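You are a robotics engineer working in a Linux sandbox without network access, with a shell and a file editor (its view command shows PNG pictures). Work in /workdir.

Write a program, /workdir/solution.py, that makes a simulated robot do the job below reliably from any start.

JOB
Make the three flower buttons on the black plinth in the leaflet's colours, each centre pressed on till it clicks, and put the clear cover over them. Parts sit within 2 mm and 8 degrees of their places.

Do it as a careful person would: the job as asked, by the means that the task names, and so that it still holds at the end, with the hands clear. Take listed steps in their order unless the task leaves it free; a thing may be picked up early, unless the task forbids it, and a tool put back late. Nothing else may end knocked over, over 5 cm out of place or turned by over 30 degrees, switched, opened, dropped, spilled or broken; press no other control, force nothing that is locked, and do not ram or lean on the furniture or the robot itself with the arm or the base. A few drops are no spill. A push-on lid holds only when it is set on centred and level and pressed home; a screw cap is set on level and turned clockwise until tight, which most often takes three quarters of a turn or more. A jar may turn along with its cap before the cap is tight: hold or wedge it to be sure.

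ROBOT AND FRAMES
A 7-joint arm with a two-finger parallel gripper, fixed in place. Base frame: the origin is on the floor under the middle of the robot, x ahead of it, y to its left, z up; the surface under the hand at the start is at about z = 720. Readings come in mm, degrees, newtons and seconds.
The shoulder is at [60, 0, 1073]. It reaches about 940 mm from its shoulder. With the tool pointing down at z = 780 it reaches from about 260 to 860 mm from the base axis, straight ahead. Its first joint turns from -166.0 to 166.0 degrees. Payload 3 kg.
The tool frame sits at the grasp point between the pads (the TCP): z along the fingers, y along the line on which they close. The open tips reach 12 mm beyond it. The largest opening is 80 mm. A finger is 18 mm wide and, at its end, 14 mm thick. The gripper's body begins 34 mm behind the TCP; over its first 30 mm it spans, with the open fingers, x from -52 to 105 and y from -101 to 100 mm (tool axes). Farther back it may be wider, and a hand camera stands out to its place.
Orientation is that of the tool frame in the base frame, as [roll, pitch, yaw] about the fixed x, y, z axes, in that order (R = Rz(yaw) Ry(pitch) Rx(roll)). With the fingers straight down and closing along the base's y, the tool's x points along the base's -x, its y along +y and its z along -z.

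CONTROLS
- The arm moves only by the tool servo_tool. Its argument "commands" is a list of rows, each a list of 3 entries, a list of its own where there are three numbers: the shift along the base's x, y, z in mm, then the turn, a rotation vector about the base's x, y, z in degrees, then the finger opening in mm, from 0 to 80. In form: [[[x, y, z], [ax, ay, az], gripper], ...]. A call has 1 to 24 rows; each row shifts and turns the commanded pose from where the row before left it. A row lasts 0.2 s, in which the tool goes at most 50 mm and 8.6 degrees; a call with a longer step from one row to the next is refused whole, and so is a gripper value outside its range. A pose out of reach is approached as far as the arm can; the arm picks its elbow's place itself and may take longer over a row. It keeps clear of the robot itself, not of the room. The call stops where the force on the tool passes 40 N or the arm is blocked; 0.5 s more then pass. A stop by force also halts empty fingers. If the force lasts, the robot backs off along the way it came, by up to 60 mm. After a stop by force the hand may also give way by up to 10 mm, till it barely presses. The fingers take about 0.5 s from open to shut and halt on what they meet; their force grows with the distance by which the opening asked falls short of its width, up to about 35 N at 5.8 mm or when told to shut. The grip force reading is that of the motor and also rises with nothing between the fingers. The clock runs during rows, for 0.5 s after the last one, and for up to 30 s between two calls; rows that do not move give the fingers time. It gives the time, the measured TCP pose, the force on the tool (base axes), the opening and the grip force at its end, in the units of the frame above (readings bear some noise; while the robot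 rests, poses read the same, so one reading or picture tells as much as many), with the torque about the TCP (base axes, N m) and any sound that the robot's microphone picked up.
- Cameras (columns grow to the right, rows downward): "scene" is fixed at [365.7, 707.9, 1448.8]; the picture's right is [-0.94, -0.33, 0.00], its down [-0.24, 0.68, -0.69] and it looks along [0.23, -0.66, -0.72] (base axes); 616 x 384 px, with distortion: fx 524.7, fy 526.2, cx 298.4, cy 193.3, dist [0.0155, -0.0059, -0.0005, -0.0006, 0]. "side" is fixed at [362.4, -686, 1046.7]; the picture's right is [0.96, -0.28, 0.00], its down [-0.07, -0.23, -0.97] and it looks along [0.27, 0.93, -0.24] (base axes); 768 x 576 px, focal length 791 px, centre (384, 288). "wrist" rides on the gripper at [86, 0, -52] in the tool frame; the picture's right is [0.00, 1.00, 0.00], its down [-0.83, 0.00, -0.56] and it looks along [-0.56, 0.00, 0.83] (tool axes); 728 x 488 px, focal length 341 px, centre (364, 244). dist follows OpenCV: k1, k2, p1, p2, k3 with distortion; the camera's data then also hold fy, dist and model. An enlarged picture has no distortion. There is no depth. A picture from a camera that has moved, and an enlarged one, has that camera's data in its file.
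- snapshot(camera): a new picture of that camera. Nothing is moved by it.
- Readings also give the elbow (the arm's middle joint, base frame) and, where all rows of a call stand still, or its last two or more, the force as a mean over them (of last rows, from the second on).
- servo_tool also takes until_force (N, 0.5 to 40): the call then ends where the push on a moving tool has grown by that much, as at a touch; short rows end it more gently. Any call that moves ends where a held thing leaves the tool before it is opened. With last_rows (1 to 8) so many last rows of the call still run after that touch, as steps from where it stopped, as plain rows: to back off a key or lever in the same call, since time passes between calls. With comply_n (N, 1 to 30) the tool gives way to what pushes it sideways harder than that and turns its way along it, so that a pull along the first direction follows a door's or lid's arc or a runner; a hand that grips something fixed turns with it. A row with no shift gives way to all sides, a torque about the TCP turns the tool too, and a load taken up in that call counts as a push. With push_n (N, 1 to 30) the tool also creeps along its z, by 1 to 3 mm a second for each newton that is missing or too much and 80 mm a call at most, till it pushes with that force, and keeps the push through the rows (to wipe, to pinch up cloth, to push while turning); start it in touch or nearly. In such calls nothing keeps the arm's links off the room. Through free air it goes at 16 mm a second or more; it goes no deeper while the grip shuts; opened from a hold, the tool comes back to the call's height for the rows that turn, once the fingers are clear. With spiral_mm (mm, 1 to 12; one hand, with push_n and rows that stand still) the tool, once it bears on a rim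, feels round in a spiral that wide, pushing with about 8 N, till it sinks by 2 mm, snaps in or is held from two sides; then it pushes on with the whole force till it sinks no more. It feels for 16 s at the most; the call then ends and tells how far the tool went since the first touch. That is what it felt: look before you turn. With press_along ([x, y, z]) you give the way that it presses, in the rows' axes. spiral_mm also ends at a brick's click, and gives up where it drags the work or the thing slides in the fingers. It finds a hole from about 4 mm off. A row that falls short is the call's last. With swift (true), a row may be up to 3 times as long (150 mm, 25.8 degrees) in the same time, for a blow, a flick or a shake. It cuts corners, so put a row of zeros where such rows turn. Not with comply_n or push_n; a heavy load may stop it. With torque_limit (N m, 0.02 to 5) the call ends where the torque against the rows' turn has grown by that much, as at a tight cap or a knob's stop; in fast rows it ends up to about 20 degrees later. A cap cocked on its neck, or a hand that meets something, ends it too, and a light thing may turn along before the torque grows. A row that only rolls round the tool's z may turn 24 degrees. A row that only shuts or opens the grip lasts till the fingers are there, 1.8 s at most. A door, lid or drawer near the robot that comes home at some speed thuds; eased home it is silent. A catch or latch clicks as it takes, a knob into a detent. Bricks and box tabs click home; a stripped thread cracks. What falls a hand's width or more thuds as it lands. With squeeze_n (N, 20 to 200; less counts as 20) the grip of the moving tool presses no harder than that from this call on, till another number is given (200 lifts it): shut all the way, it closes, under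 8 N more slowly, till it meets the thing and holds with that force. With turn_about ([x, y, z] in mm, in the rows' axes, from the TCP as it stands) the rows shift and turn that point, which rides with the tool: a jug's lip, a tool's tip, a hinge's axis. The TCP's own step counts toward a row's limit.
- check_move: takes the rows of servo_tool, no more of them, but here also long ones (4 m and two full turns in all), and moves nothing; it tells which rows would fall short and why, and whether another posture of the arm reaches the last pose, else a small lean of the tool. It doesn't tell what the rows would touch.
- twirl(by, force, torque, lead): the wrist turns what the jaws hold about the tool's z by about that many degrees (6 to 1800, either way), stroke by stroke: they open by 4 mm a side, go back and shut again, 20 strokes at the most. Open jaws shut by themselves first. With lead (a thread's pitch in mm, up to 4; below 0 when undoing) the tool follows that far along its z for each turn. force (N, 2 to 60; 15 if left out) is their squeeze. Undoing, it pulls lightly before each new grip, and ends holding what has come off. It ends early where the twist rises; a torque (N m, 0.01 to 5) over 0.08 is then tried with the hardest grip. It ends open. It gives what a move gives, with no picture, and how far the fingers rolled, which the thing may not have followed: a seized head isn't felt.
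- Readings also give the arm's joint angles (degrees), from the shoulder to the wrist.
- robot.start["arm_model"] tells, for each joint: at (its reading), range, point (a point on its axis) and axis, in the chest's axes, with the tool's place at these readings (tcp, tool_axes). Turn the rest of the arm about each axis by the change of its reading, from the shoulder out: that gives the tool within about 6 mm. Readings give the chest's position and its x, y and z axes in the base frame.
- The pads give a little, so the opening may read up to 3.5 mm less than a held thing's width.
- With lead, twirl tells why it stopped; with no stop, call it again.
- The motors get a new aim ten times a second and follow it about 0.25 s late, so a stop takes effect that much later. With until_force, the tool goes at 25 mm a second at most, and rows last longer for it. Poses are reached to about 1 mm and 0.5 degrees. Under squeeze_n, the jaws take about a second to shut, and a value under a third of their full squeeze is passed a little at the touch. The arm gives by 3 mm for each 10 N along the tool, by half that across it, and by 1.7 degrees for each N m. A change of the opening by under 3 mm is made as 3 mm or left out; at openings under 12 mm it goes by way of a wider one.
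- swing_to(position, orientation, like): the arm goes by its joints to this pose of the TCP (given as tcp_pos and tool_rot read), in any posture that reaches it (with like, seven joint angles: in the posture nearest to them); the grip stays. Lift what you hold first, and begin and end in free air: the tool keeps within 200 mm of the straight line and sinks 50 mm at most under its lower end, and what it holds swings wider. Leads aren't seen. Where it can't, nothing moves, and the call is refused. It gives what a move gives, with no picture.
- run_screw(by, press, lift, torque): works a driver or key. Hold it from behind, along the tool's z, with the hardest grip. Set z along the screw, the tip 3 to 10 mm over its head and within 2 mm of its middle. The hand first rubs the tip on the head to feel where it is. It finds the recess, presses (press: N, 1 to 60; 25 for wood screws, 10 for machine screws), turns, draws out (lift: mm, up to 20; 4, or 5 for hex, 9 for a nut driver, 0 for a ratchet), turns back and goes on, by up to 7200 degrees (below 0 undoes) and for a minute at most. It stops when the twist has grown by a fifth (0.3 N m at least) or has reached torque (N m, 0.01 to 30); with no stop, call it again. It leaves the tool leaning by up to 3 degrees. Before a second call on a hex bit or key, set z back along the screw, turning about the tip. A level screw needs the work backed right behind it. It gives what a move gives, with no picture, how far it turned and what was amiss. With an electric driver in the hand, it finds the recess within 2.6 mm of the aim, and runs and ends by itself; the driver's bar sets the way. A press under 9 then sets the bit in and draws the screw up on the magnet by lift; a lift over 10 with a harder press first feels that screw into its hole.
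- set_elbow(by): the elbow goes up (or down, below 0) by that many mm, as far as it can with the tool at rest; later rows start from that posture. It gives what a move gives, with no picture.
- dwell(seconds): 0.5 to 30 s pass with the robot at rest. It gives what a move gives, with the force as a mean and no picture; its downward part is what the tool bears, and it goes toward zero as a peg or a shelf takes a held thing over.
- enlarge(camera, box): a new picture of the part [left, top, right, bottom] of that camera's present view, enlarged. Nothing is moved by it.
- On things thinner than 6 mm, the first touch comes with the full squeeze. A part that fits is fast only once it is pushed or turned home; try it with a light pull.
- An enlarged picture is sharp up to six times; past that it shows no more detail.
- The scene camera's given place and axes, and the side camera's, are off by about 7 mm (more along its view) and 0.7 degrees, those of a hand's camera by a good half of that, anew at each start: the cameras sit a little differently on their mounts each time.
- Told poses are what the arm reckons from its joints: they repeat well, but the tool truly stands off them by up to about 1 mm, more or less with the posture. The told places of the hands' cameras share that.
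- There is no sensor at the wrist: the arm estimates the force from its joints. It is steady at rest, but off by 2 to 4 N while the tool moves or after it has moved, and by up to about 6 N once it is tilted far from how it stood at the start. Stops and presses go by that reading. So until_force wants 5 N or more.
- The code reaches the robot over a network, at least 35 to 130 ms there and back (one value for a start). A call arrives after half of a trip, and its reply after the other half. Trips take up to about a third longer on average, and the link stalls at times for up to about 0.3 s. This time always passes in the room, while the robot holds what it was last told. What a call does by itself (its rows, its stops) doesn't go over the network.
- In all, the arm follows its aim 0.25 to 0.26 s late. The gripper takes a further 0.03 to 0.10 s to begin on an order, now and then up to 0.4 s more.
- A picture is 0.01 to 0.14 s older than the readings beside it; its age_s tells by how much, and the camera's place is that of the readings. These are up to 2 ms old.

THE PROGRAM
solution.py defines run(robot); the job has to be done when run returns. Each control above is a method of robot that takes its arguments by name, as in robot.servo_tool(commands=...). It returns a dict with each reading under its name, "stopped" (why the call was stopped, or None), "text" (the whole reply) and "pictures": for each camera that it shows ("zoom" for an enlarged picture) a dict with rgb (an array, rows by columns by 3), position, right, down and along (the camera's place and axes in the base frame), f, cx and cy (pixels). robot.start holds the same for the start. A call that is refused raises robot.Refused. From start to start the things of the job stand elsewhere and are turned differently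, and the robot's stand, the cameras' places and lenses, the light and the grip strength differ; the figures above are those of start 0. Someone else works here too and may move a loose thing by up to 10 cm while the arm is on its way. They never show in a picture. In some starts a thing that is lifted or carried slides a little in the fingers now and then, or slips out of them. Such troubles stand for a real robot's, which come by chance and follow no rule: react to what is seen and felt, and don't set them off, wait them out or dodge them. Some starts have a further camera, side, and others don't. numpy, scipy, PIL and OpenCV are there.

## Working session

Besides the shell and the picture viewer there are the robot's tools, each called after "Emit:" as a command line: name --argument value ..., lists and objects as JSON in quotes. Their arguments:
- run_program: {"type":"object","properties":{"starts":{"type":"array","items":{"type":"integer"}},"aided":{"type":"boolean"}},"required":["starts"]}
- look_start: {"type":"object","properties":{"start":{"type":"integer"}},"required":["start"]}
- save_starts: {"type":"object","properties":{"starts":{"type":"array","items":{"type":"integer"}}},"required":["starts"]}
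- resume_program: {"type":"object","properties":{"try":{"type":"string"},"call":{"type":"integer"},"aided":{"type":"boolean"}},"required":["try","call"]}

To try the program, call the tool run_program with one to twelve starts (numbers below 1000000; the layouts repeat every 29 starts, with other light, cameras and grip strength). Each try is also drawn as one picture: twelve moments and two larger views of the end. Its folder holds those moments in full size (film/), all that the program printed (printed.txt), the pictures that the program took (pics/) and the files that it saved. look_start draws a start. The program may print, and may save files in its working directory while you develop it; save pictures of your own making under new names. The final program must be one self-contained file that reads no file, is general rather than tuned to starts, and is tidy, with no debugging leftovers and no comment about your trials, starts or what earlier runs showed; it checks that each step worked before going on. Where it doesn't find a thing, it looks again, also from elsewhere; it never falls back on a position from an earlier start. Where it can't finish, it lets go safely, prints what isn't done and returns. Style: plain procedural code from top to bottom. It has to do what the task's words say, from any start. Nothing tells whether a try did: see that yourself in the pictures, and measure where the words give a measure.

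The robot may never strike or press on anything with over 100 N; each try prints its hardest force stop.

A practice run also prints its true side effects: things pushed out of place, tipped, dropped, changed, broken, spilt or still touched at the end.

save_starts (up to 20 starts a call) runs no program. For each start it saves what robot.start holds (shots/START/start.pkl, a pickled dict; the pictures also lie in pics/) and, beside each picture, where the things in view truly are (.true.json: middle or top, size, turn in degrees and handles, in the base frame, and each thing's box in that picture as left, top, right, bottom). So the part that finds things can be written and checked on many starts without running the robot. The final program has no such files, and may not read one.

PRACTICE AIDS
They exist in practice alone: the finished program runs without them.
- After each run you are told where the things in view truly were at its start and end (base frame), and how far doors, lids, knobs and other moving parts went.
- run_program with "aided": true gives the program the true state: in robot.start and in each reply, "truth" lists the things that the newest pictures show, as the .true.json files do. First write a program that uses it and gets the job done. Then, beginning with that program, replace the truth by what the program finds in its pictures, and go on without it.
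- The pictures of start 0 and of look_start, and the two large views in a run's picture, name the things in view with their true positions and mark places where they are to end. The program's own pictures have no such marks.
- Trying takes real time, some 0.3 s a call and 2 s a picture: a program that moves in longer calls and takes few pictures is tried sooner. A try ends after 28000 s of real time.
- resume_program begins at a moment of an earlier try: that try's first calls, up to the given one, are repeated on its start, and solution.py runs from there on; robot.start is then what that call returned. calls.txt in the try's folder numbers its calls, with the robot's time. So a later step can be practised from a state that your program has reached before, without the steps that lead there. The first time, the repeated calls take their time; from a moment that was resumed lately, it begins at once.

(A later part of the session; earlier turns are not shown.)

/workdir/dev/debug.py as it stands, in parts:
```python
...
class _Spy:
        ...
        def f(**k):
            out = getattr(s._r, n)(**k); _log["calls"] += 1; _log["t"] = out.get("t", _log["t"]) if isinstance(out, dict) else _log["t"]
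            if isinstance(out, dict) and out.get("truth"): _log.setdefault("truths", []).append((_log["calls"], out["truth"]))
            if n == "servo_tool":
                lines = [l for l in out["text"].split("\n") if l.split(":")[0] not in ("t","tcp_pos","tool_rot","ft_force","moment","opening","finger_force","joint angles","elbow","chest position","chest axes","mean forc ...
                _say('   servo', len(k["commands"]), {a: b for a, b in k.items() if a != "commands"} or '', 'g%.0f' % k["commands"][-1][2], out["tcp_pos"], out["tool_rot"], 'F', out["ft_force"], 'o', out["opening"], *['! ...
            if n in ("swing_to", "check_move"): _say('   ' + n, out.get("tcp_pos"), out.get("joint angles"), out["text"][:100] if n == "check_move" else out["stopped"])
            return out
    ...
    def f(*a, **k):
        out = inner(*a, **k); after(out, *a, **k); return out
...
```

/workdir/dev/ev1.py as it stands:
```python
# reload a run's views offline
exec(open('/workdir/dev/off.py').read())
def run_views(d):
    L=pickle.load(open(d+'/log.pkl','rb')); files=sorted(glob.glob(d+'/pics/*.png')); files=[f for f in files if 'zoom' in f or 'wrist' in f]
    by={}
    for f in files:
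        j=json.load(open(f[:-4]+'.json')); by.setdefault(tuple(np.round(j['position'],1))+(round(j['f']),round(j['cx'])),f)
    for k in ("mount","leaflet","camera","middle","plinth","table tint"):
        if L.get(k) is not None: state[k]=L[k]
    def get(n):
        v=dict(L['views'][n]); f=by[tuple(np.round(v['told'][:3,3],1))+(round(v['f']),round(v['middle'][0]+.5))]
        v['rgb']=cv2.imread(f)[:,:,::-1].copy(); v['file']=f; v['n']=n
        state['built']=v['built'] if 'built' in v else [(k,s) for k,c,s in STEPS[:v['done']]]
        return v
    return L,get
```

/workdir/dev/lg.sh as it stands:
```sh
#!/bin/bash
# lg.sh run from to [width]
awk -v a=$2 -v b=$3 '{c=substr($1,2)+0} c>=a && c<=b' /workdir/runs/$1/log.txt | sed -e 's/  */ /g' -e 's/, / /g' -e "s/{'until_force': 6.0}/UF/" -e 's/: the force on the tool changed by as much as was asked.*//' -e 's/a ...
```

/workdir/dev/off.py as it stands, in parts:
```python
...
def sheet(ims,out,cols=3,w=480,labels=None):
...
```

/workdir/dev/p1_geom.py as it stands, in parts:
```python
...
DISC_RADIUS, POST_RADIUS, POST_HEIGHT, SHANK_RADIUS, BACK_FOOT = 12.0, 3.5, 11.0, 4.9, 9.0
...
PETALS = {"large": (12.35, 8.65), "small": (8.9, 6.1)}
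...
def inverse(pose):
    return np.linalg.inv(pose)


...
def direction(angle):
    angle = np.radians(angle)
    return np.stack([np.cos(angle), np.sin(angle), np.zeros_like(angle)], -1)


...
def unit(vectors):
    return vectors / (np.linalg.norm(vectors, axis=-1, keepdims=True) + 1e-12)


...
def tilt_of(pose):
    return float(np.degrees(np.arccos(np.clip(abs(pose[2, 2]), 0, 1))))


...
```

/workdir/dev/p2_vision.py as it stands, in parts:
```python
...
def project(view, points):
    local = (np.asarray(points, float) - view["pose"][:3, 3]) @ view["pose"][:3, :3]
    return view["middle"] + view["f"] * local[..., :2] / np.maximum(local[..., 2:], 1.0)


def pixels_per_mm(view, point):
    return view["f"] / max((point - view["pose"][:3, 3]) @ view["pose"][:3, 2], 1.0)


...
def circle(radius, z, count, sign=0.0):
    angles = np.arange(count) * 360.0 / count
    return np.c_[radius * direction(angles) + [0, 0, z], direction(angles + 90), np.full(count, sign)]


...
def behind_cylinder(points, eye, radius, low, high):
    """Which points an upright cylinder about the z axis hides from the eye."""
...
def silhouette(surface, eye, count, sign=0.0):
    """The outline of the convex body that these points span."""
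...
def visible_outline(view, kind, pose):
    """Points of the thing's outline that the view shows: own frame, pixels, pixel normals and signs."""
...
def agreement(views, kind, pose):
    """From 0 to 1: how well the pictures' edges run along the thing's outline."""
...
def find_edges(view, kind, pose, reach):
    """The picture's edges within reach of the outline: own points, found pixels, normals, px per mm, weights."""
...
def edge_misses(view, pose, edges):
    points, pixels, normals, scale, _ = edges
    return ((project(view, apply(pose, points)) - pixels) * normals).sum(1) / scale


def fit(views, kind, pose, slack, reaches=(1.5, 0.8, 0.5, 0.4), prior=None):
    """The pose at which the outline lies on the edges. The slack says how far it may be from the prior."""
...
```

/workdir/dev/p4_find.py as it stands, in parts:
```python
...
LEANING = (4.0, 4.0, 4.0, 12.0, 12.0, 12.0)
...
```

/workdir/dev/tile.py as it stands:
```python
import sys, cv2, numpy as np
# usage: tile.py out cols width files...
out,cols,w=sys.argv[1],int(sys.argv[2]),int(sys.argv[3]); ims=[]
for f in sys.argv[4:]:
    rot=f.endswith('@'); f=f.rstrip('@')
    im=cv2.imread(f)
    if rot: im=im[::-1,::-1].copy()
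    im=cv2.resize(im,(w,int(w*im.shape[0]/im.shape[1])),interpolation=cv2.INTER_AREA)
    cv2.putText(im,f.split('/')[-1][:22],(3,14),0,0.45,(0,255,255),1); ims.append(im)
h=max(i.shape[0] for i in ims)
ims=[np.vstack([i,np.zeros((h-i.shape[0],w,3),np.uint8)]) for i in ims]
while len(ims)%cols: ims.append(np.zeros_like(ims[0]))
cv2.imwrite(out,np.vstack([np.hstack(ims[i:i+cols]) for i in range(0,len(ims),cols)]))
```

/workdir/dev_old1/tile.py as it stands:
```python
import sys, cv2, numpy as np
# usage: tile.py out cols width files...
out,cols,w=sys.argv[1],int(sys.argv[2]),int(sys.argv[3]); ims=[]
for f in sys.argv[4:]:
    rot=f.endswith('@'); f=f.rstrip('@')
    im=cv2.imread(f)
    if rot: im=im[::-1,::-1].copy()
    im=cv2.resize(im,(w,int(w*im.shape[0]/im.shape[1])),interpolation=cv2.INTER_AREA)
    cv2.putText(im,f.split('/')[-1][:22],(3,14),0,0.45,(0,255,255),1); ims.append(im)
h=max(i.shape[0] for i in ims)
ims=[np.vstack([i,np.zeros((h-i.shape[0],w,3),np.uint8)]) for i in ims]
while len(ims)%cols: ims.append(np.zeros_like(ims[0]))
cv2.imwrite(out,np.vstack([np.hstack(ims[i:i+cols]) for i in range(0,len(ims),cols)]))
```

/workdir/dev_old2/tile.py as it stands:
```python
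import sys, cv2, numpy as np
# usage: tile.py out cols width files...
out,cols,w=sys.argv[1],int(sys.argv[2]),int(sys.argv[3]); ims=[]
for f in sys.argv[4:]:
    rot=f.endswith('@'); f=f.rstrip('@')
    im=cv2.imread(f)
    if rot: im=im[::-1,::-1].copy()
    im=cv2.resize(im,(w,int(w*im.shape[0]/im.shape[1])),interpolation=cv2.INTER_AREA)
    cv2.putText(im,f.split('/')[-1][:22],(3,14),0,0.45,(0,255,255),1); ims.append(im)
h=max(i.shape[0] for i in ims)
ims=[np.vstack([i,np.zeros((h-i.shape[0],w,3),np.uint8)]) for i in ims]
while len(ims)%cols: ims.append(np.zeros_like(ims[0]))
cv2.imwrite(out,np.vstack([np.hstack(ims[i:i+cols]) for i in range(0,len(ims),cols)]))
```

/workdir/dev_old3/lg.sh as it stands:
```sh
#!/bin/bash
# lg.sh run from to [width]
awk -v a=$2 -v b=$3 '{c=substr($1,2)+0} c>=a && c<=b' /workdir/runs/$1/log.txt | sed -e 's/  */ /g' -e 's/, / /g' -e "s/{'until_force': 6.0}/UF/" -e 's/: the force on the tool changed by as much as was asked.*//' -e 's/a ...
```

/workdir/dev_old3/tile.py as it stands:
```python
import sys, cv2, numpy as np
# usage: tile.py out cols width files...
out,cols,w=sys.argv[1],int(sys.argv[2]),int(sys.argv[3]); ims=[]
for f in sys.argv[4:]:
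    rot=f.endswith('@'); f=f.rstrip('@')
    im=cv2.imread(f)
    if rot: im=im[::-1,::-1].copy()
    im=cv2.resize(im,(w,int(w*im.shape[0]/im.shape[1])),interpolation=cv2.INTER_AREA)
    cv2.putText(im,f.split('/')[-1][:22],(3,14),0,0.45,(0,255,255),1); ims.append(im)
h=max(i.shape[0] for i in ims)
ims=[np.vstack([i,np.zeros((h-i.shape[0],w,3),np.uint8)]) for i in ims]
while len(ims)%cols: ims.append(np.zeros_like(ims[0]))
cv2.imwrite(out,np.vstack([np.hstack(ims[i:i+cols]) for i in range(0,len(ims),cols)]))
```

```bash
cd /workdir/dev && python3 sm.py 030 | cut -c1-420; for s in 44 45 47; do echo "== $s"; grep -h "NOTE" ../runs/030_start$s/log.txt | sed -e 's/  */ /g' | cut -c1-170 | head -24; done
```

```text
030_start44 L15 done 13 cpu 154 t776 snaps3 BAD small white(-0,-1,0 y3 t180) clear cover(-11,-66,-10 y0 t24) +0 | 58:HOOK 60:LOST 62:LEAVE 62:place-back 75:SEARCH+ 97:INSP-back 111:surv 145:HOOK 147:LOST 149:LEAVE 149:place-large 162:SEARCH+ 235:HOOK 237:LOST 239:LEAVE 239:place-small 252:SEARCH+ 418:HOOK 420:LOST 422:LEAVE 422:place-cover 435:SEARCH+ 440:pick-cover 453:SEARCH+
030_start45 L16 done 8 cpu 289 t1036 snaps0 BAD large pink(1,1,0 y31 t0) small red(-161,-23,-20 y20 t90) clear cover(-27,120,-20 y13 t0) +3 | 162:ins-small 186:HOOK 188:LOST 190:LEAVE 190:place-small 203:SEARCH+ 234:HOOK 236:LOST 238:LEAVE 238:place-small 265:SEARCH- 279:surv 291:surv 292:REACH 293:INSP-small 298:REACH 307:REACH 308:REACH 310:REACH 312:STOP 319:SEARCH- 333:surv 345:surv 351:SEARCH-
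030_start46 L17 done 13 cpu 92 t627 snaps3 OK13 y0 | 110:HOOK 112:LOST 114:LEAVE 114:place-large 127:SEARCH+ 127:FINISH+ 158:HOOK 160:LOST 162:LEAVE 162:place-small 175:SEARCH+ 218:HOOK 220:LOST 222:LEAVE 222:place-small 235:SEARCH+ 240:STOP 286:ins-centre 297:ins-centre 354:HOOK 356:LOST 358:LEAVE 358:place-centre 371:SEARCH+
030_start47 L18 done 2 cpu 345 t1397 snaps0 BAD large orange(-54,-151,-9 y16 t0) small white(-127,-80,-12 y11 t0) large pink(-185,-149,-9 y33 t0) +8 | 26:HOOK 28:LOST 30:LEAVE 30:place-back 57:SEARCH- 71:surv 112:INSP-back 124:surv 126:INSP-back 153:SEARCH- 167:surv 169:INSP-back 196:SEARCH- 209:surv 211:INSP-back 238:SEARCH- 252:surv 279:SEARCH- 307:SEARCH- 335:SEARCH- 363:SEARCH- 391:SEARCH- 419:SEARCH- 447:SEARCH-
== 44
[58 96s] NOTE HOOK 1 9
[60 99s] NOTE LOST ('back', None, 1) [782.76 -54.9 790.47]
[62 102s] NOTE LEAVE back [782.76 -54.9 790.47] yaw 0.0 tilt 0.0 TRUE [([822.0, -72.0, 730.0], 125.0, 38)]
[75 135s] NOTE SEARCH+ back [839.46 18.23 729.79] yaw -0.8 tilt 0.3 TRUE [([840.0, 18.0, 730.0], -171.0, 0)]
[97 166s] NOTE INSP-back
[145 243s] NOTE HOOK 3 12
[147 247s] NOTE LOST ('large', 'orange', 0) [722.18 132.73 786.13]
[149 249s] NOTE LEAVE large [722.18 132.73 786.13] yaw 0.0 tilt 0.0 TRUE [([723.0, 175.0, 741.0], -64.0, 20)]
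[162 285s] NOTE SEARCH+ large [721.94 176.18 740.74] yaw 10.8 tilt 20.5 TRUE [([723.0, 175.0, 741.0], -64.0, 20)]
[235 378s] NOTE HOOK 5 12
[237 381s] NOTE LOST ('small', 'white', 0) [734.82 77.22 785.26]
[239 384s] NOTE LEAVE small [734.82 77.22 785.26] yaw 0.0 tilt 0.0 TRUE [([733.0, 110.0, 721.0], 150.0, 180)]
[252 421s] NOTE SEARCH+ small [732.91 110.22 722.28] yaw 6.3 tilt 0.1 TRUE [([733.0, 110.0, 721.0], 150.0, 180)]
[418 604s] NOTE HOOK 19 25
[420 611s] NOTE LOST ('cover', None, 1) [702.63 -5.99 799.99]
[422 614s] NOTE LEAVE cover [702.63 -5.99 799.99] yaw 0.0 tilt 0.0 TRUE [([645.0, 6.0, 748.0], 88.0, 26)]
[435 654s] NOTE SEARCH+ cover [707.6 -14.51 777.28] yaw 86.6 tilt 0.2 TRUE [([645.0, 6.0, 748.0], 88.0, 26)]
[453 710s] NOTE SEARCH+ cover [652.57 5.18 770.83] yaw 86.7 tilt 26.2 TRUE [([644.0, 6.0, 747.0], 87.0, 24)]
[471 765s] NOTE SEARCH+ cover [707.46 -9.93 776.2 ] yaw 86.7 tilt 0.1 TRUE [([644.0, 6.0, 747.0], 87.0, 24)]
[471 765s] NOTE FINISH+ cover
== 45
[186 248s] NOTE HOOK 9 12
[188 253s] NOTE LOST ('small', 'yellow', 1) [676.13 74.33 780.62]
[190 256s] NOTE LEAVE small [676.13 74.33 780.62] yaw 0.0 tilt 0.0 TRUE [([675.0, 76.0, 761.0], 16.0, 26)]
[203 294s] NOTE SEARCH+ small [674.39 75.91 760.15] yaw 15.2 tilt 24.5 TRUE [([675.0, 76.0, 761.0], 16.0, 26)]
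[234 342s] NOTE HOOK 3 10
[236 345s] NOTE LOST ('small', 'red', 2) [677.62 84.29 784.93]
[238 348s] NOTE LEAVE small [677.62 84.29 784.93] yaw 0.0 tilt 0.0 TRUE [([662.0, 182.0, 734.0], 177.0, 90)]
[265 426s] NOTE SEARCH- small [677.62 84.29 784.93] yaw 0.0 tilt 0.0 TRUE [([662.0, 182.0, 734.0], 177.0, 90)]
[293 496s] NOTE INSP-small
[319 562s] NOTE SEARCH- small [ 650.93 -362.11 742.97] yaw 2.8 tilt 0.2 TRUE [([662.0, 182.0, 734.0], 177.0, 90)]
[351 640s] NOTE SEARCH- small [514.97 -17.01 720. ] yaw 0.0 tilt 0.0 TRUE [([662.0, 182.0, 734.0], 177.0, 90)]
[365 688s] NOTE SEARCH- small [514.97 162.99 720. ] yaw 0.0 tilt 0.0 TRUE [([662.0, 182.0, 734.0], 177.0, 90)]
[372 709s] NOTE SEARCH- small [694.97 -17.01 720. ] yaw 0.0 tilt 0.0 TRUE [([662.0, 182.0, 734.0], 177.0, 90)]
[400 799s] NOTE SEARCH- small [694.97 162.99 720. ] yaw 0.0 tilt 0.0 TRUE [([662.0, 182.0, 734.0], 177.0, 90)]
[414 842s] NOTE SEARCH- small [864.97 72.99 720. ] yaw 0.0 tilt 0.0 TRUE [([662.0, 182.0, 734.0], 177.0, 90)]
[421 860s] NOTE SEARCH- small [804.14 240.11 720. ] yaw 0.0 tilt 0.0 TRUE [([662.0, 182.0, 734.0], 177.0, 90)]
[428 884s] NOTE SEARCH- small [650.12 329.04 720. ] yaw 0.0 tilt 0.0 TRUE [([662.0, 182.0, 734.0], 177.0, 90)]
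[435 906s] NOTE SEARCH- small [474.97 298.15 720. ] yaw 0.0 tilt 0.0 TRUE [([662.0, 182.0, 734.0], 177.0, 90)]
[442 931s] NOTE SEARCH- small [360.65 161.91 720. ] yaw 0.0 tilt 0.0 TRUE [([662.0, 182.0, 734.0], 177.0, 90)]
[449 954s] NOTE SEARCH- small [360.65 -15.94 720. ] yaw 0.0 tilt 0.0 TRUE [([662.0, 182.0, 734.0], 177.0, 90)]
[456 978s] NOTE SEARCH- small [ 474.97 -152.18 720. ] yaw 0.0 tilt 0.0 TRUE [([662.0, 182.0, 734.0], 177.0, 90)]
[463 1002s] NOTE SEARCH- small [ 650.12 -183.06 720. ] yaw 0.0 tilt 0.0 TRUE [([662.0, 182.0, 734.0], 177.0, 90)]
[470 1024s] NOTE SEARCH- small [804.14 -94.14 720. ] yaw 0.0 tilt 0.0 TRUE [([662.0, 182.0, 734.0], 177.0, 90)]
== 47
[26 61s] NOTE HOOK 2 6
[28 64s] NOTE LOST ('back', None, 0) [678.3 69.59 776.71]
[30 67s] NOTE LEAVE back [678.3 69.59 776.71] yaw 0.0 tilt 0.0 TRUE [([785.0, 81.0, 728.0], -148.0, 131)]
[57 139s] NOTE SEARCH- back [678.3 69.59 776.71] yaw 0.0 tilt 0.0 TRUE [([785.0, 81.0, 728.0], -148.0, 131)]
[112 233s] NOTE INSP-back
[126 268s] NOTE INSP-back
[153 339s] NOTE SEARCH- back [790. 81. 729.] yaw 0.0 tilt 0.0 TRUE [([785.0, 81.0, 728.0], -148.0, 131)]
[169 383s] NOTE INSP-back
[196 454s] NOTE SEARCH- back [566. 63. 729.] yaw 0.0 tilt 0.0 TRUE [([623.0, 68.0, 751.0], 75.0, 0)]
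[211 494s] NOTE INSP-back
[238 566s] NOTE SEARCH- back [528. 22. 729.] yaw 0.0 tilt 0.0 TRUE [([623.0, 68.0, 751.0], 75.0, 0)]
[279 677s] NOTE SEARCH- back [643.38 88.39 720. ] yaw 0.0 tilt 0.0 TRUE [([623.0, 68.0, 751.0], 75.0, 0)]
[307 758s] NOTE SEARCH- back [643.38 268.39 720. ] yaw 0.0 tilt 0.0 TRUE [([678.0, 70.0, 751.0], 161.0, 0)]
[335 839s] NOTE SEARCH- back [823.38 88.39 720. ] yaw 0.0 tilt 0.0 TRUE [([785.0, 81.0, 728.0], -148.0, 131)]
[363 918s] NOTE SEARCH- back [823.38 268.39 720. ] yaw 0.0 tilt 0.0 TRUE [([785.0, 81.0, 728.0], -148.0, 131)]
[391 997s] NOTE SEARCH- back [778.53 434.44 720. ] yaw 0.0 tilt 0.0 TRUE [([785.0, 81.0, 728.0], -148.0, 131)]
[419 1076s] NOTE SEARCH- back [603.38 403.56 720. ] yaw 0.0 tilt 0.0 TRUE [([623.0, 68.0, 751.0], 75.0, 0)]
[447 1153s] NOTE SEARCH- back [489.06 267.32 720. ] yaw 0.0 tilt 0.0 TRUE [([623.0, 68.0, 751.0], 75.0, 0)]
[475 1232s] NOTE SEARCH- back [489.06 89.47 720. ] yaw 0.0 tilt 0.0 TRUE [([623.0, 68.0, 751.0], 75.0, 0)]
[503 1310s] NOTE SEARCH- back [603.38 -46.77 720. ] yaw 0.0 tilt 0.0 TRUE [([623.0, 68.0, 751.0], 75.0, 0)]
[531 1389s] NOTE SEARCH- back [778.53 -77.66 720. ] yaw 0.0 tilt 0.0 TRUE [([785.0, 81.0, 728.0], -148.0, 131)]
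```

```bash
cd /workdir/dev; cat > crop.py <<'EOF'
# crop.py helper: crops(run, [(n, xyz, half_mm)], out)
exec(open('/workdir/dev/ev1.py').read())
def crop(v,p,half,size=300,over=None):
    p=np.array(p,float); c=project(v,[p])[0]; k=pixels_per_mm(v,p)*half; h=size/2
    im=cv2.warpAffine(v['rgb'],np.array([[h/k,0,h-c[0]*h/k],[0,h/k,h-c[1]*h/k]]),(size,size),flags=cv2.INTER_CUBIC)
    if over:
        for u in visible_outline(v,*over)[1]: cv2.circle(im,tuple(np.round(((u-c)*h/k+h)*16).astype(int).tolist()),16,(0,255,0),-1,cv2.LINE_AA,4)
    return im
def near(L,a,b): return [n for n in sorted(L['views']) if a<=n<=b]
EOF
cat > k8.py <<'EOF'
exec(open('crop.py').read())
ims=[];lab=[]
L,get=run_views('/workdir/runs/030_start44')
for n in near(L,247,254): ims.append(crop(get(n),(733,110,721.5),20)); lab.append(n)
ims=ims[:3];lab=lab[:3]
n=[f for f in L['fits'] if f[1]=='small' and f[0]=='looks_right'][0][4][0]; ims.append(crop(get(n),(818,177,742),20)); lab.append(n)
L,get=run_views('/workdir/runs/030_start47')
N=near(L,133,140)+near(L,316,322); print(N)
for n in N[:4]: ims.append(crop(get(n),(785,81,728),20)); lab.append(n)
L,get=run_views('/workdir/runs/030_start45')
for n in near(L,373,379)[:2]+near(L,380,386)[:2]: ims.append(crop(get(n),(662,182,734),45)); lab.append(n)
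sheet(ims,'m.png',4,300,lab)
EOF
python3 k8.py; ./lg.sh 030_start47 126 153 150 | grep -v "^\[[0-9]* [0-9]*s\] s[0-9]"
```

```text
[135, 137, 139, 317, 319, 321]
[126 268s] looks_right back 0.51 [784.84 81.26 729.14] yaw -87.9 tilt 38.8 | tool [55.12 0.27 85.17] yaw -86.4 tilt 141.1 pic 126
[126 268s] NOTE INSP-back
[139 301s] looks_right back 0.54 [784.31 80.83 730.08] yaw 42.4 tilt 129.4 | tool [19.98 -0.31 77.43] yaw 83.3 tilt 50.4 pic 135
[139 301s] looks_right back 0.52 [784.57 81.26 730.08] yaw 42.2 tilt 129.7 | tool [19.83 -0.48 77.44] yaw -176.2 tilt 50.1 pic 137
[139 301s] looks_right back 0.43 [784.5 81.69 730.08] yaw 42.4 tilt 130.0 | tool [21.71 -0.02 76.01] yaw -76.2 tilt 50.3 pic 139
[146 320s] looks_right back 0.41 [798.86 161.18 739.65] yaw 7.0 tilt 37.8 | tool [22.47 8.71 75.26] yaw 124.0 tilt 142.3 pic 142
[146 320s] looks_right back 0.30 [799.09 160.91 739.65] yaw 7.0 tilt 37.9 | tool [12.46 3.18 73.49] yaw -136.4 tilt 142.1 pic 144
[146 320s] looks_right back 0.22 [798.66 162.26 739.65] yaw 7.1 tilt 38.0 | tool [19.11 -9.29 73. ] yaw -36.2 tilt 141.9 pic 146
[153 339s] looks_right back 0.30 [724.08 153.05 736.02] yaw -47.7 tilt 153.6 | tool [20.28 -7.15 79.17] yaw -180.0 tilt 26.2 pic 149
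[153 339s] looks_right back 0.50 [724.44 153.2 736.02] yaw -47.7 tilt 153.4 | tool [26.6 1.04 79.52] yaw -80.4 tilt 26.5 pic 151
[153 339s] looks_right back 0.34 [724.28 153.42 736.02] yaw -47.7 tilt 153.6 | tool [18.86 5.61 78.53] yaw 19.9 tilt 26.2 pic 153
[153 339s] NOTE SEARCH- back [790. 81. 729.] yaw 0.0 tilt 0.0 TRUE [([785.0 81.0 728.0] -148.0 131)]
```

View /workdir/dev/m.png

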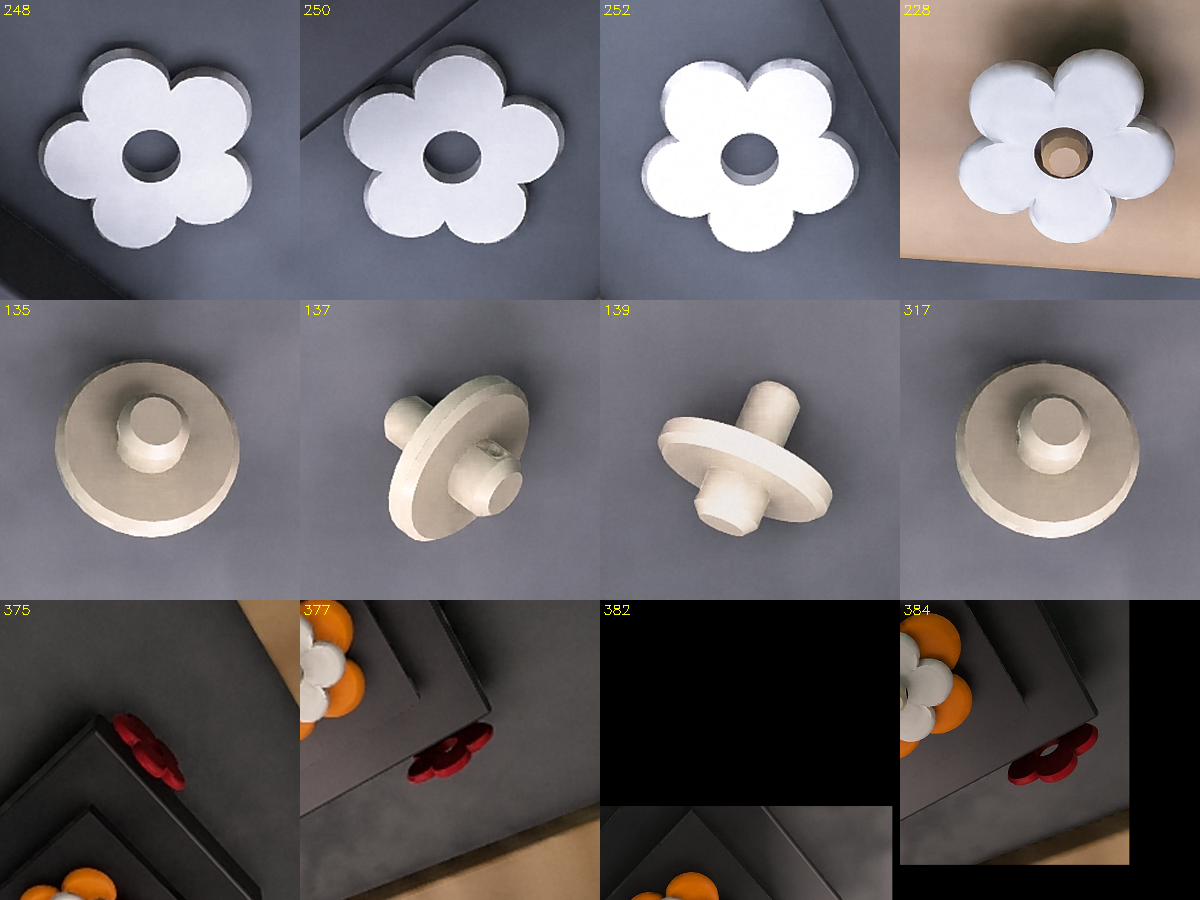

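```bash
cd /workdir/dev && cat > k9.py <<'EOF'
exec(open('crop.py').read())
def make(rho,rb,dr=0.0):
    def ring_outline(eye, kind):
        offset, radius = PETALS[kind]; radius+=dr
        petals = np.repeat(np.arange(5) * 72.0, 17)
        angles = petals + np.tile(np.linspace(-72, 72, 17), 5)
        along = direction(angles + 90); middle = offset * direction(petals)
        outward = unit(np.cross(along, eye - middle - radius*direction(angles))) * np.sign(eye[2])
        top = outward[:, 2:] > 0
        r = np.where(top, rho, rb)
        spine = middle + (radius - r) * direction(angles) + np.where(top, 1.5 - r, r - 1.5) * [0, 0, 1]
        return np.c_[spine + r * outward, along, np.zeros(len(spine))]
    return ring_outline
V=[]
for d in sorted(glob.glob('/workdir/runs/029*'))+['/workdir/runs/030_start46']:
    L,get=run_views(d)
    for who,kind,sc,pose,ns in L['fits']:
        if kind in PETALS and who=='grasp' and tilt_of(pose)<2 and abs(pose[2,3]-742.5)<1: V.append((get(ns[0]),kind,pose))
print(len(V))
for rho,rb,dr in [(1.4,1.4,0),(1.4,0.01,0),(1.4,0.01,-.2),(2,0.01,0),(2,0.01,-.15),(2.5,0.01,0),(1,0.01,-.2),(1.4,.5,0)]:
    ring_outline=make(rho,rb,dr); R={'large':[],'small':[]}
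    for v,kind,pose in V:
        p=fit([v],kind,pose,(3,3,.01,.01,.01,10),(0.8,0.5,0.4)); e=find_edges(v,kind,p,0.5); m=edge_misses(v,p,e)
        R[kind].append((np.median(abs(m)),np.median(m),*(inverse(v['tool'])[:3,:3]@(p[:3,3]-pose[:3,3]))[:2]))
    print(rho,rb,dr,{k:np.mean(a,0).round(3).tolist() for k,a in R.items()})
ims=[crop(v,p[:3,3],23 if k=='large' else 17,450) for v,k,p in V[:6]]
sheet(ims,'m.png',3,450)
EOF
python3 k9.py
```

```text
29
1.4 1.4 0 {'large': [0.064, -0.051, 0.04, 0.003], 'small': [0.045, -0.019, 0.022, 0.006]}
1.4 0.01 0 {'large': [0.095, -0.079, 0.111, 0.002], 'small': [0.088, -0.077, 0.042, 0.002]}
1.4 0.01 -0.2 {'large': [0.073, -0.033, -0.152, 0.018], 'small': [0.089, -0.051, -0.306, -0.007]}
2 0.01 0 {'large': [0.065, -0.043, -0.332, -0.004], 'small': [0.073, -0.063, -0.437, -0.009]}
2 0.01 -0.15 {'large': [0.065, -0.012, -0.546, 0.015], 'small': [0.061, 0.024, -0.568, 0.013]}
2.5 0.01 0 {'large': [0.057, -0.018, -0.735, 0.005], 'small': [0.052, 0.009, -0.748, 0.002]}
1 0.01 -0.2 {'large': [0.089, -0.042, 0.151, 0.01], 'small': [0.078, -0.046, 0.051, -0.009]}
1.4 0.5 0 {'large': [0.105, -0.098, 0.101, 0.001], 'small': [0.083, -0.079, 0.025, 0.006]}
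```

View /workdir/dev/m.png

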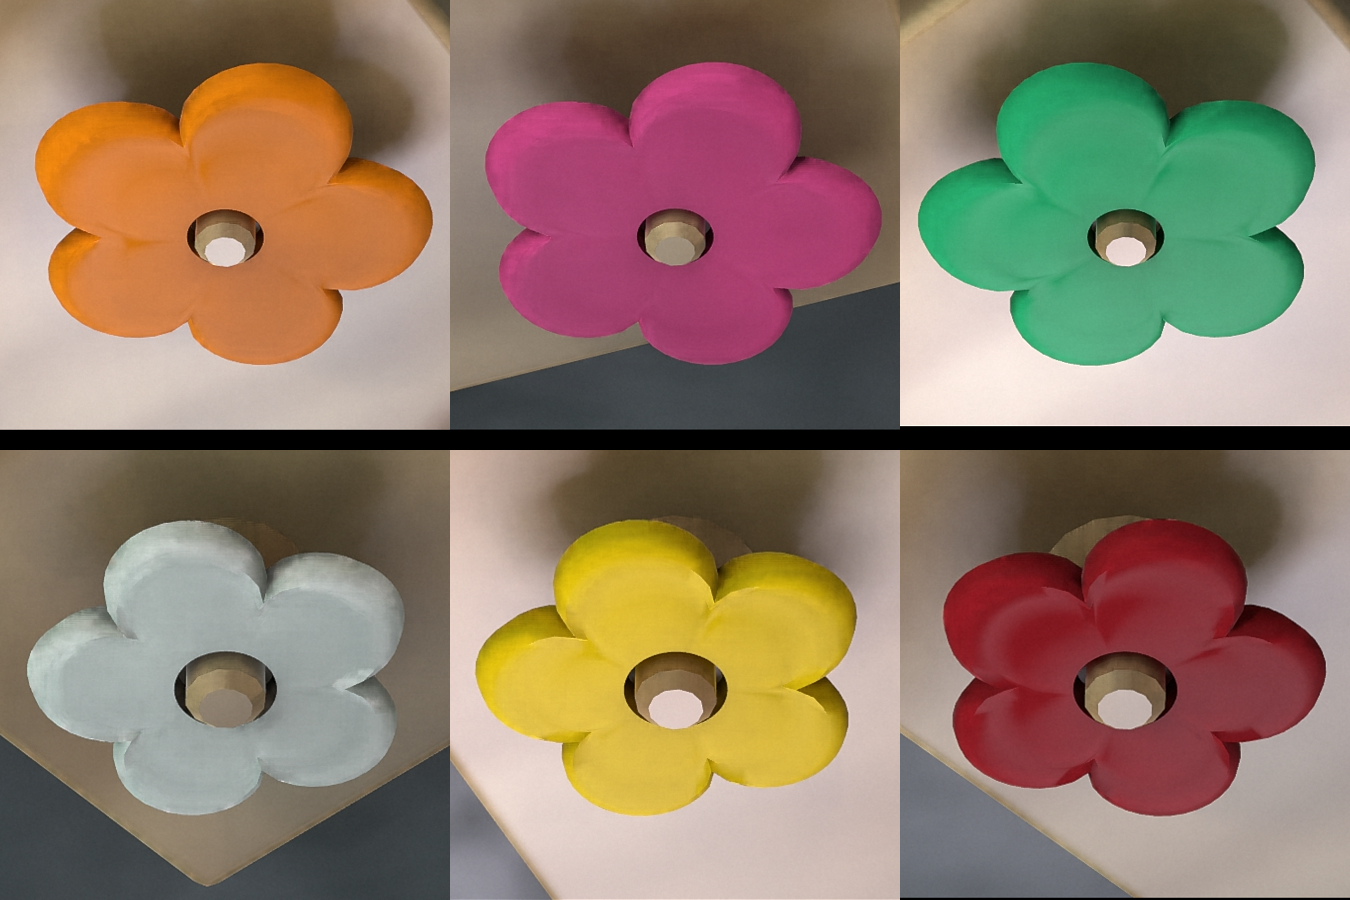

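```bash
cd /workdir/dev && cat > k10.py <<'EOF'
exec(open('crop.py').read())
L,get=run_views('/workdir/runs/030_start47'); vs=[get(n) for n in (135,137,139)]
p=[f for f in L['fits'] if f[4]==[135]][0][3]
def back_outline(eye):
    disc=np.vstack([circle(r,z,48)[:,:3] for r,z in DISC])
    edges=np.vstack([silhouette(disc,eye,72),circle(*DISC[-1],60)])
    edges=edges[~behind_cylinder(edges[:,:3],eye,SHANK_RADIUS+.5,-BACK_FOOT,-2.8)]
    shank=silhouette(np.vstack([circle(r,z,36)[:,:3] for r,z in SH]),eye,40)
    post=silhouette(np.vstack([circle(r,z,36)[:,:3] for r,z in ((3.5,0),(3.5,10),(2.5,11))]),eye,40)
    post=post[~behind_cylinder(post[:,:3],eye,12.3,-2,0)&(post[:,2]>0.5)]
    return np.vstack([edges,shank[shank[:,2]<-3.2],circle(*SH[-1],24),post])
best=[]
for DISC in [((12,0),(12,-a),(12-c,-t)) for a,c,t in ((1.2,.8,2),(1,1,2),(1.5,1,2.5),(2,1,3),(1.5,1.5,3))]:
  for SH in [((r,-2),(r,-BACK_FOOT+c),(r2,-BACK_FOOT)) for r,c,r2 in ((4.9,1.5,3.4),(5,2,3),(4.7,1.5,3.2),(5,1.5,3.5))]:
    q=fit(vs,'back',p,LEANING); e=[find_edges(v,'back',q,0.6) for v in vs]
    best.append((np.mean(np.minimum(abs(np.concatenate([edge_misses(v,q,k) for v,k in zip(vs,e)])),.5)),agreement(vs,'back',q),DISC,SH,q))
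best.sort(key=lambda b:b[0])
for b in best[:5]: print('%.3f %.2f'%b[:2],b[2][1:],b[3][1:],b[4][:3,3],np.degrees(np.arccos(b[4][2,2])))
_,_,DISC,SH,q=best[0]
sheet([crop(v,q[:3,3],15,460,('back',q)) for v in vs],'m.png',3,460)
EOF
python3 k10.py
```

```text
0.214 0.73 ((12, -2), (11, -3)) ((4.7, -7.5), (3.2, -9.0)) [784.37  81.43 730.17] 130.4380818309777
0.215 0.73 ((12, -2), (11, -3)) ((4.9, -7.5), (3.4, -9.0)) [784.33  81.43 730.21] 130.25562375519706
0.219 0.72 ((12, -2), (11, -3)) ((5, -7.0), (3, -9.0)) [784.33  81.42 730.28] 130.82390748944277
0.223 0.67 ((12, -1.5), (10.5, -3)) ((4.7, -7.5), (3.2, -9.0)) [784.35  81.62 730.25] 132.56315376323002
0.225 0.66 ((12, -1.5), (10.5, -3)) ((5, -7.0), (3, -9.0)) [784.34  81.59 730.24] 132.62764727537512
```

View /workdir/dev/m.png

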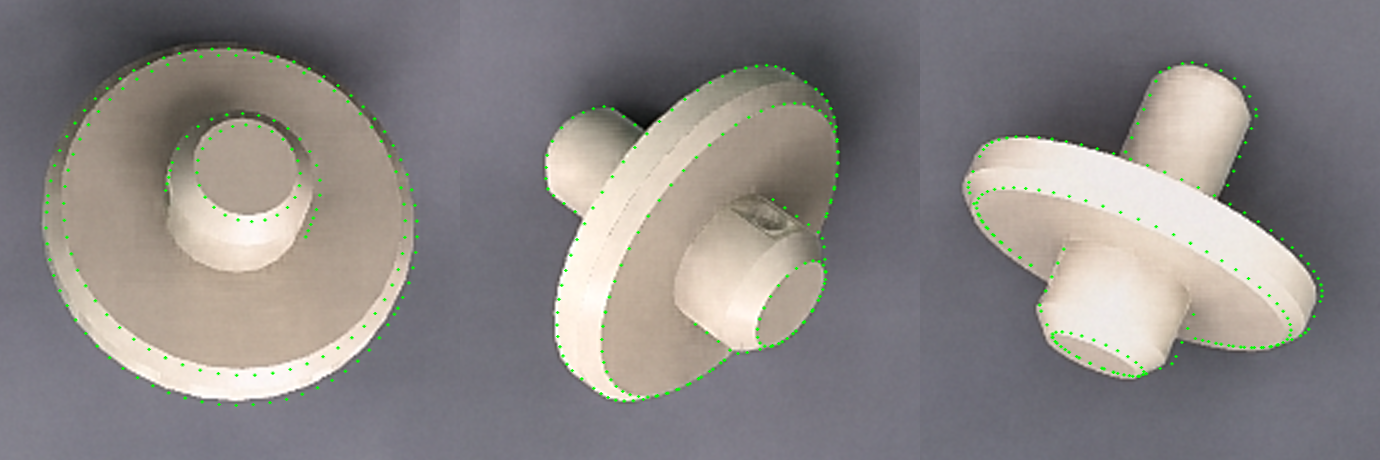

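```bash
cd /workdir/dev && ./lg.sh 030_start44 422 480 130 | grep -v "^\[[0-9]* [0-9]*s\] s[0-9]"; echo; ./lg.sh 030_start45 305 313 200; echo; ./lg.sh 030_start46 235 243 220; python3 tile.py m.png 3 480 ../runs/030_start44/fit_0435_*.jpg ../runs/030_start44/fit_0453_*.jpg
```

```text
[422 614s] NOTE LEAVE cover [702.63 -5.99 799.99] yaw 0.0 tilt 0.0 TRUE [([645.0 6.0 748.0] 88.0 26)]
[422 614s] PLACE cover None 1 False
[435 654s] looks_right cover 0.63 [707.64 -13.62 777.28] yaw 86.6 tilt 0.3 | tool [ 18.49 -4.84 143.49] yaw 32.5 tilt 179.6 pic 43
[435 654s] looks_right cover 0.62 [705.86 -14.24 777.26] yaw 86.7 tilt 1.1 | tool [ 28.41 -1.17 143.59] yaw 132.6 tilt 179.0 pic 4
[435 654s] looks_right cover 0.57 [707.54 -15.02 777.28] yaw 86.5 tilt 0.4 | tool [ 21.09 5.84 143.99] yaw -127.4 tilt 179.5 pic 4
[435 654s] NOTE SEARCH+ cover [707.6 -14.51 777.28] yaw 86.6 tilt 0.2 TRUE [([645.0 6.0 748.0] 88.0 26)]
[435 654s] plan cover [707.6 -14.51 777.28] yaw 86.6 tilt 0.2 [0. 0. 0.] gap 20.9 reach 152.4 clutter 0.0
[437 664s] grasp cover 0.42 [708.59 -14.77 776.86] yaw 86.6 tilt 0.3 | tool [-11.01 -2.42 34.13] yaw -179.8 tilt 179.7 pic 437
[440 668s] PICK cover None None
[453 710s] looks_right cover 0.69 [652.87 5.13 770.82] yaw 86.5 tilt 26.0 | tool [ 25.04 3.17 150.68] yaw 33.3 tilt 154.0 pic 449
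[453 710s] looks_right cover 0.59 [652.2 5.42 770.85] yaw 86.7 tilt 26.1 | tool [ 18.61 4.04 148.92] yaw 133.3 tilt 153.9 pic 451
[453 710s] looks_right cover 0.59 [652.14 6.02 770.81] yaw 86.6 tilt 23.1 | tool [ 15.98 -2.96 148.68] yaw -126.3 tilt 156.6 pic 4
[453 710s] NOTE SEARCH+ cover [652.57 5.18 770.83] yaw 86.7 tilt 26.2 TRUE [([644.0 6.0 747.0] 87.0 24)]
[453 710s] plan cover [652.57 5.18 770.83] yaw 86.7 tilt 26.2 [0. 0. 0.] gap -4.4 reach 109.3 clutter 0.2
[455 720s] grasp cover 0.44 [651.88 6.31 773.05] yaw 86.7 tilt 27.5 | tool [-12.93 -12.8 28.86] yaw 179.9 tilt 178.8 pic 455
[458 724s] PICK cover None None
[471 765s] looks_right cover 0.62 [707.48 -8.89 776.19] yaw 86.6 tilt 0.2 | tool [ 19.5 -1.33 139.51] yaw 33.1 tilt 179.5 pic 467
[471 765s] looks_right cover 0.65 [705.76 -10.96 776.19] yaw 86.8 tilt 0.4 | tool [ 25.23 -1. 140.64] yaw 132.4 tilt 179.7 pic 469
[471 765s] looks_right cover 0.60 [706.4 -10.09 776.19] yaw 86.6 tilt 0.6 | tool [ 20.35 2.7 140.73] yaw -127.5 tilt 179.1 pic 471
[471 765s] NOTE SEARCH+ cover [707.46 -9.93 776.2 ] yaw 86.7 tilt 0.1 TRUE [([644.0 6.0 747.0] 87.0 24)]
[471 765s] NOTE FINISH+ cover
[474 776s] END done 13 cpu 154

[305 530s] s17 g80 [644.5 -333.3 837.6] [-179.8 0.0 -68.3] F [-0.9 0.9 -0.2] o 79.9
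[306 530s] looks_right small 0.26 [ 643.41 -349.34 761.66] yaw 23.7 tilt 48.4 | tool [ 23.16 -10.47 75.94] yaw 67.6 tilt 131.6 pic 302
[306 530s] looks_right small 0.39 [ 642.9 -349.57 761.66] yaw 23.7 tilt 48.5 | tool [27.54 5.17 75.7 ] yaw 168.2 tilt 131.4 pic 304
[306 530s] looks_right small 0.44 [ 642.49 -349.44 761.66] yaw 24.1 tilt 48.1 | tool [14.34 9. 75.69] yaw -92.3 tilt 131.7 pic 306
[307 540s] s24 g80 [654.3 -387.4 837.2] [179.8 -0.2 148.0] F [0.0 1.0 1.0] o 79.9 !! out of reach approached as far as the arm can: row 20 (row 20: joint 1 at its end (1 is at the shoulder); short by 
[308 540s] s6 g80 [654.8 -387.4 837.4] [179.7 0.1 145.8] F [0.2 1.7 0.3] o 79.9 !! out of reach approached as far as the arm can: row 1 (row 1: joint 1 at its end (1 is at the shoulder); short by 3.0 
[310 541s] s9 g80 [657.4 -385.3 837.2] [180.0 0.3 149.9] F [-0.9 0.8 -0.8] o 79.9 !! out of reach approached as far as the arm can: row 1 (row 1: joint 1 at its end (1 is at the shoulder); short by 2.
[312 544s] s22 g80 [636.3 -393.9 834.2] [-179.3 3.5 -154.8] F [-1.0 2.3 -0.2] o 79.9 !! stops so far: 1 the hardest at 51 N !! stopped in row 10: the force on the tool passed its limit at 51 N (the re
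[313 544s] looks_right small 0.62 [ 652.02 -380.62 743.45] yaw 12.3 tilt 48.5 | tool [ 6.08 3.35 93.99] yaw 133.7 tilt 131.3 pic 309
[313 544s] looks_right small 0.64 [ 651.85 -380.98 743.45] yaw 12.1 tilt 48.5 | tool [ 7.2 0.9 93.74] yaw 137.6 tilt 131.3 pic 311
[313 544s] looks_right small 0.47 [ 651.91 -379.56 743.45] yaw 12.4 tilt 48.6 | tool [-15.57 7.86 91.98] yaw -166.9 tilt 128.3 pic 313

[235 388s] looks_right small 1.00 [587.87 242.38 721.1 ] yaw 27.0 tilt 0.5 | tool [19.01 1.18 79.13] yaw 115.6 tilt 179.3 pic 231
[235 388s] looks_right small 1.00 [588.5 242.43 721.09] yaw 26.9 tilt 0.2 | tool [20.38 0.07 80.25] yaw -144.7 tilt 179.8 pic 233
[235 388s] looks_right small 1.00 [588.46 242.96 721.09] yaw 26.9 tilt 0.1 | tool [21.2 0.4 79.95] yaw -44.5 tilt 179.8 pic 235
[235 388s] NOTE SEARCH+ small [588.46 242.47 721.09] yaw 26.9 tilt 0.1 TRUE [([589.0 242.0 721.0] -45.0 0)]
[235 388s] plan small [588.46 242.47 721.09] yaw 26.9 tilt 0.1 [270. 0. 0.] gap 8.0 reach 206.8 clutter 0.4
[236 398s] s24 g38 [584.7 243.9 796.9] [180.0 0.4 167.7] F [-0.1 2.3 1.6] o 37.8
[237 401s] s10 g38 [589.9 242.6 763.2] [179.9 0.3 117.0] F [-1.7 0.9 -0.5] o 37.8
[238 401s] grasp small 0.99 [587.86 242.39 721.37] yaw 27.0 tilt 0.1 | tool [ 0.13 -2.07 41.86] yaw 90.1 tilt 179.8 pic 238
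[239 402s] s2 g38 [588.7 243.0 763.5] [179.9 0.2 117.1] F [-1.9 0.8 -1.1] o 37.8
[240 404s] s7 UF g38 [587.9 242.4 732.2] [179.9 0.3 117.1] F [-0.8 -0.6 -0.4] o 37.8 !! stops so far: 1 the hardest at 40 N !! stopped in row 7: the force on the tool passed its limit at 40 N (the readings are from after
[241 406s] s3 g0 [587.9 242.4 732.2] [179.9 0.3 117.1] F [-0.4 -0.5 -0.4] o 27.1 !! stops so far: 1 the hardest at 40 N
[241 406s] PICK small red [ 0.03 -0.85 10.85] yaw 90.0 tilt 180.0
[242 407s] s3 g0 [588.0 243.1 744.5] [179.9 0.2 117.0] F [-0.4 -0.4 -0.6] o 27.1 !! stops so far: 1 the hardest at 40 N
[243 408s] s3 g0 [587.9 242.3 794.2] [179.9 0.3 117.1] F [1.6 2.7 -0.4] o 27.1 !! stops so far: 1 the hardest at 40 N
```

View /workdir/dev/m.png

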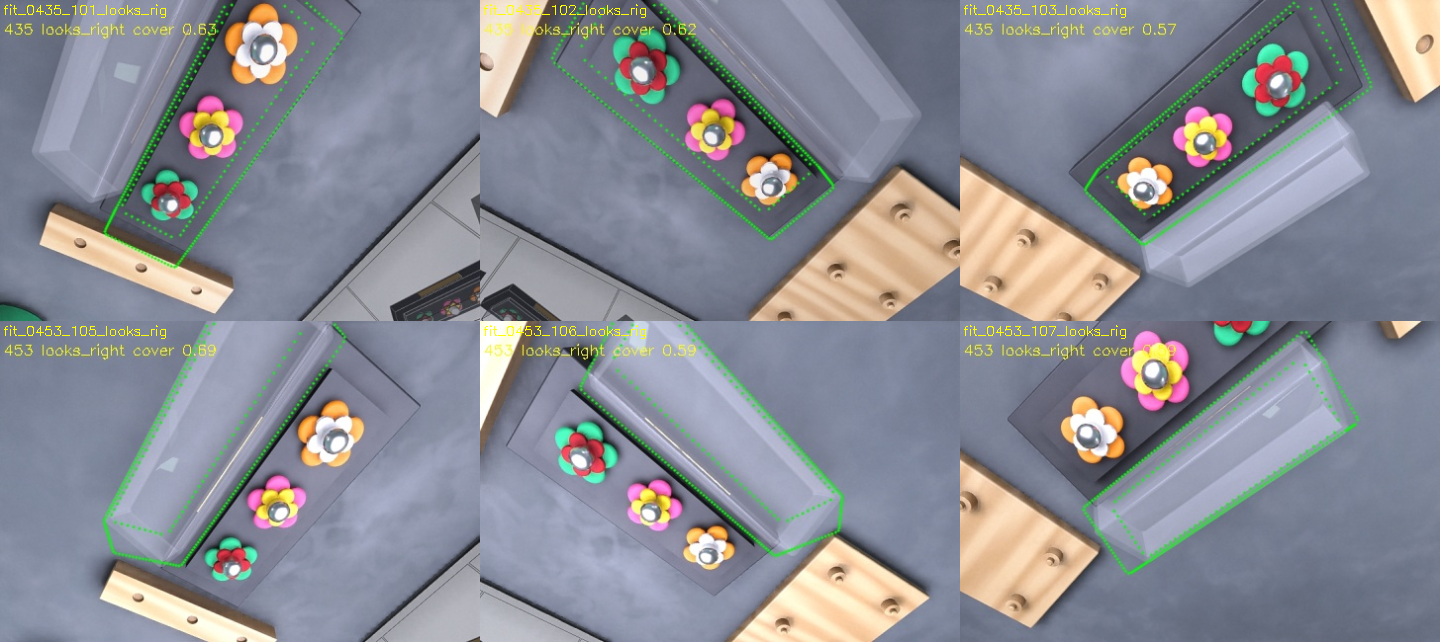

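```bash
cd /workdir/runs/030_start45 && ls | grep -v "^fit_\|^map_" ; sed -n '305,314p' calls.txt | cut -c1-200; grep -h "swing_to" log.txt | head -3; grep -c "joint 1" ../0[23]*/log.txt | grep -v ":0"; grep -h "joint . at its end" ../0[23]*/log.txt | grep -o "joint . at its end" | sort | uniq -c
```

```text
calls.txt
film
film.png
log.pkl
log.txt
pics
printed.txt
solution.py
305 502.8 s enlarge
306 506.2 s servo_tool
307 506.3 s enlarge
308 520.5 s servo_tool
309 522.3 s servo_tool
310 522.3 s enlarge
311 526.3 s servo_tool
312 526.4 s enlarge
313 530.4 s servo_tool
314 530.4 s enlarge
[1 2s]    swing_to [453.6, -122.0, 990.3] [-26.9, -17.2, 9.8, 150.1, 3.8, 46.7, -5.0] None
../022_start325/log.txt:60
../028_start30/log.txt:1
../028_start37/log.txt:1
../028_start40/log.txt:5
../030_start45/log.txt:5
     10 joint 1 at its end
      8 joint 2 at its end
      3 joint 5 at its end
      3 joint 7 at its end
```

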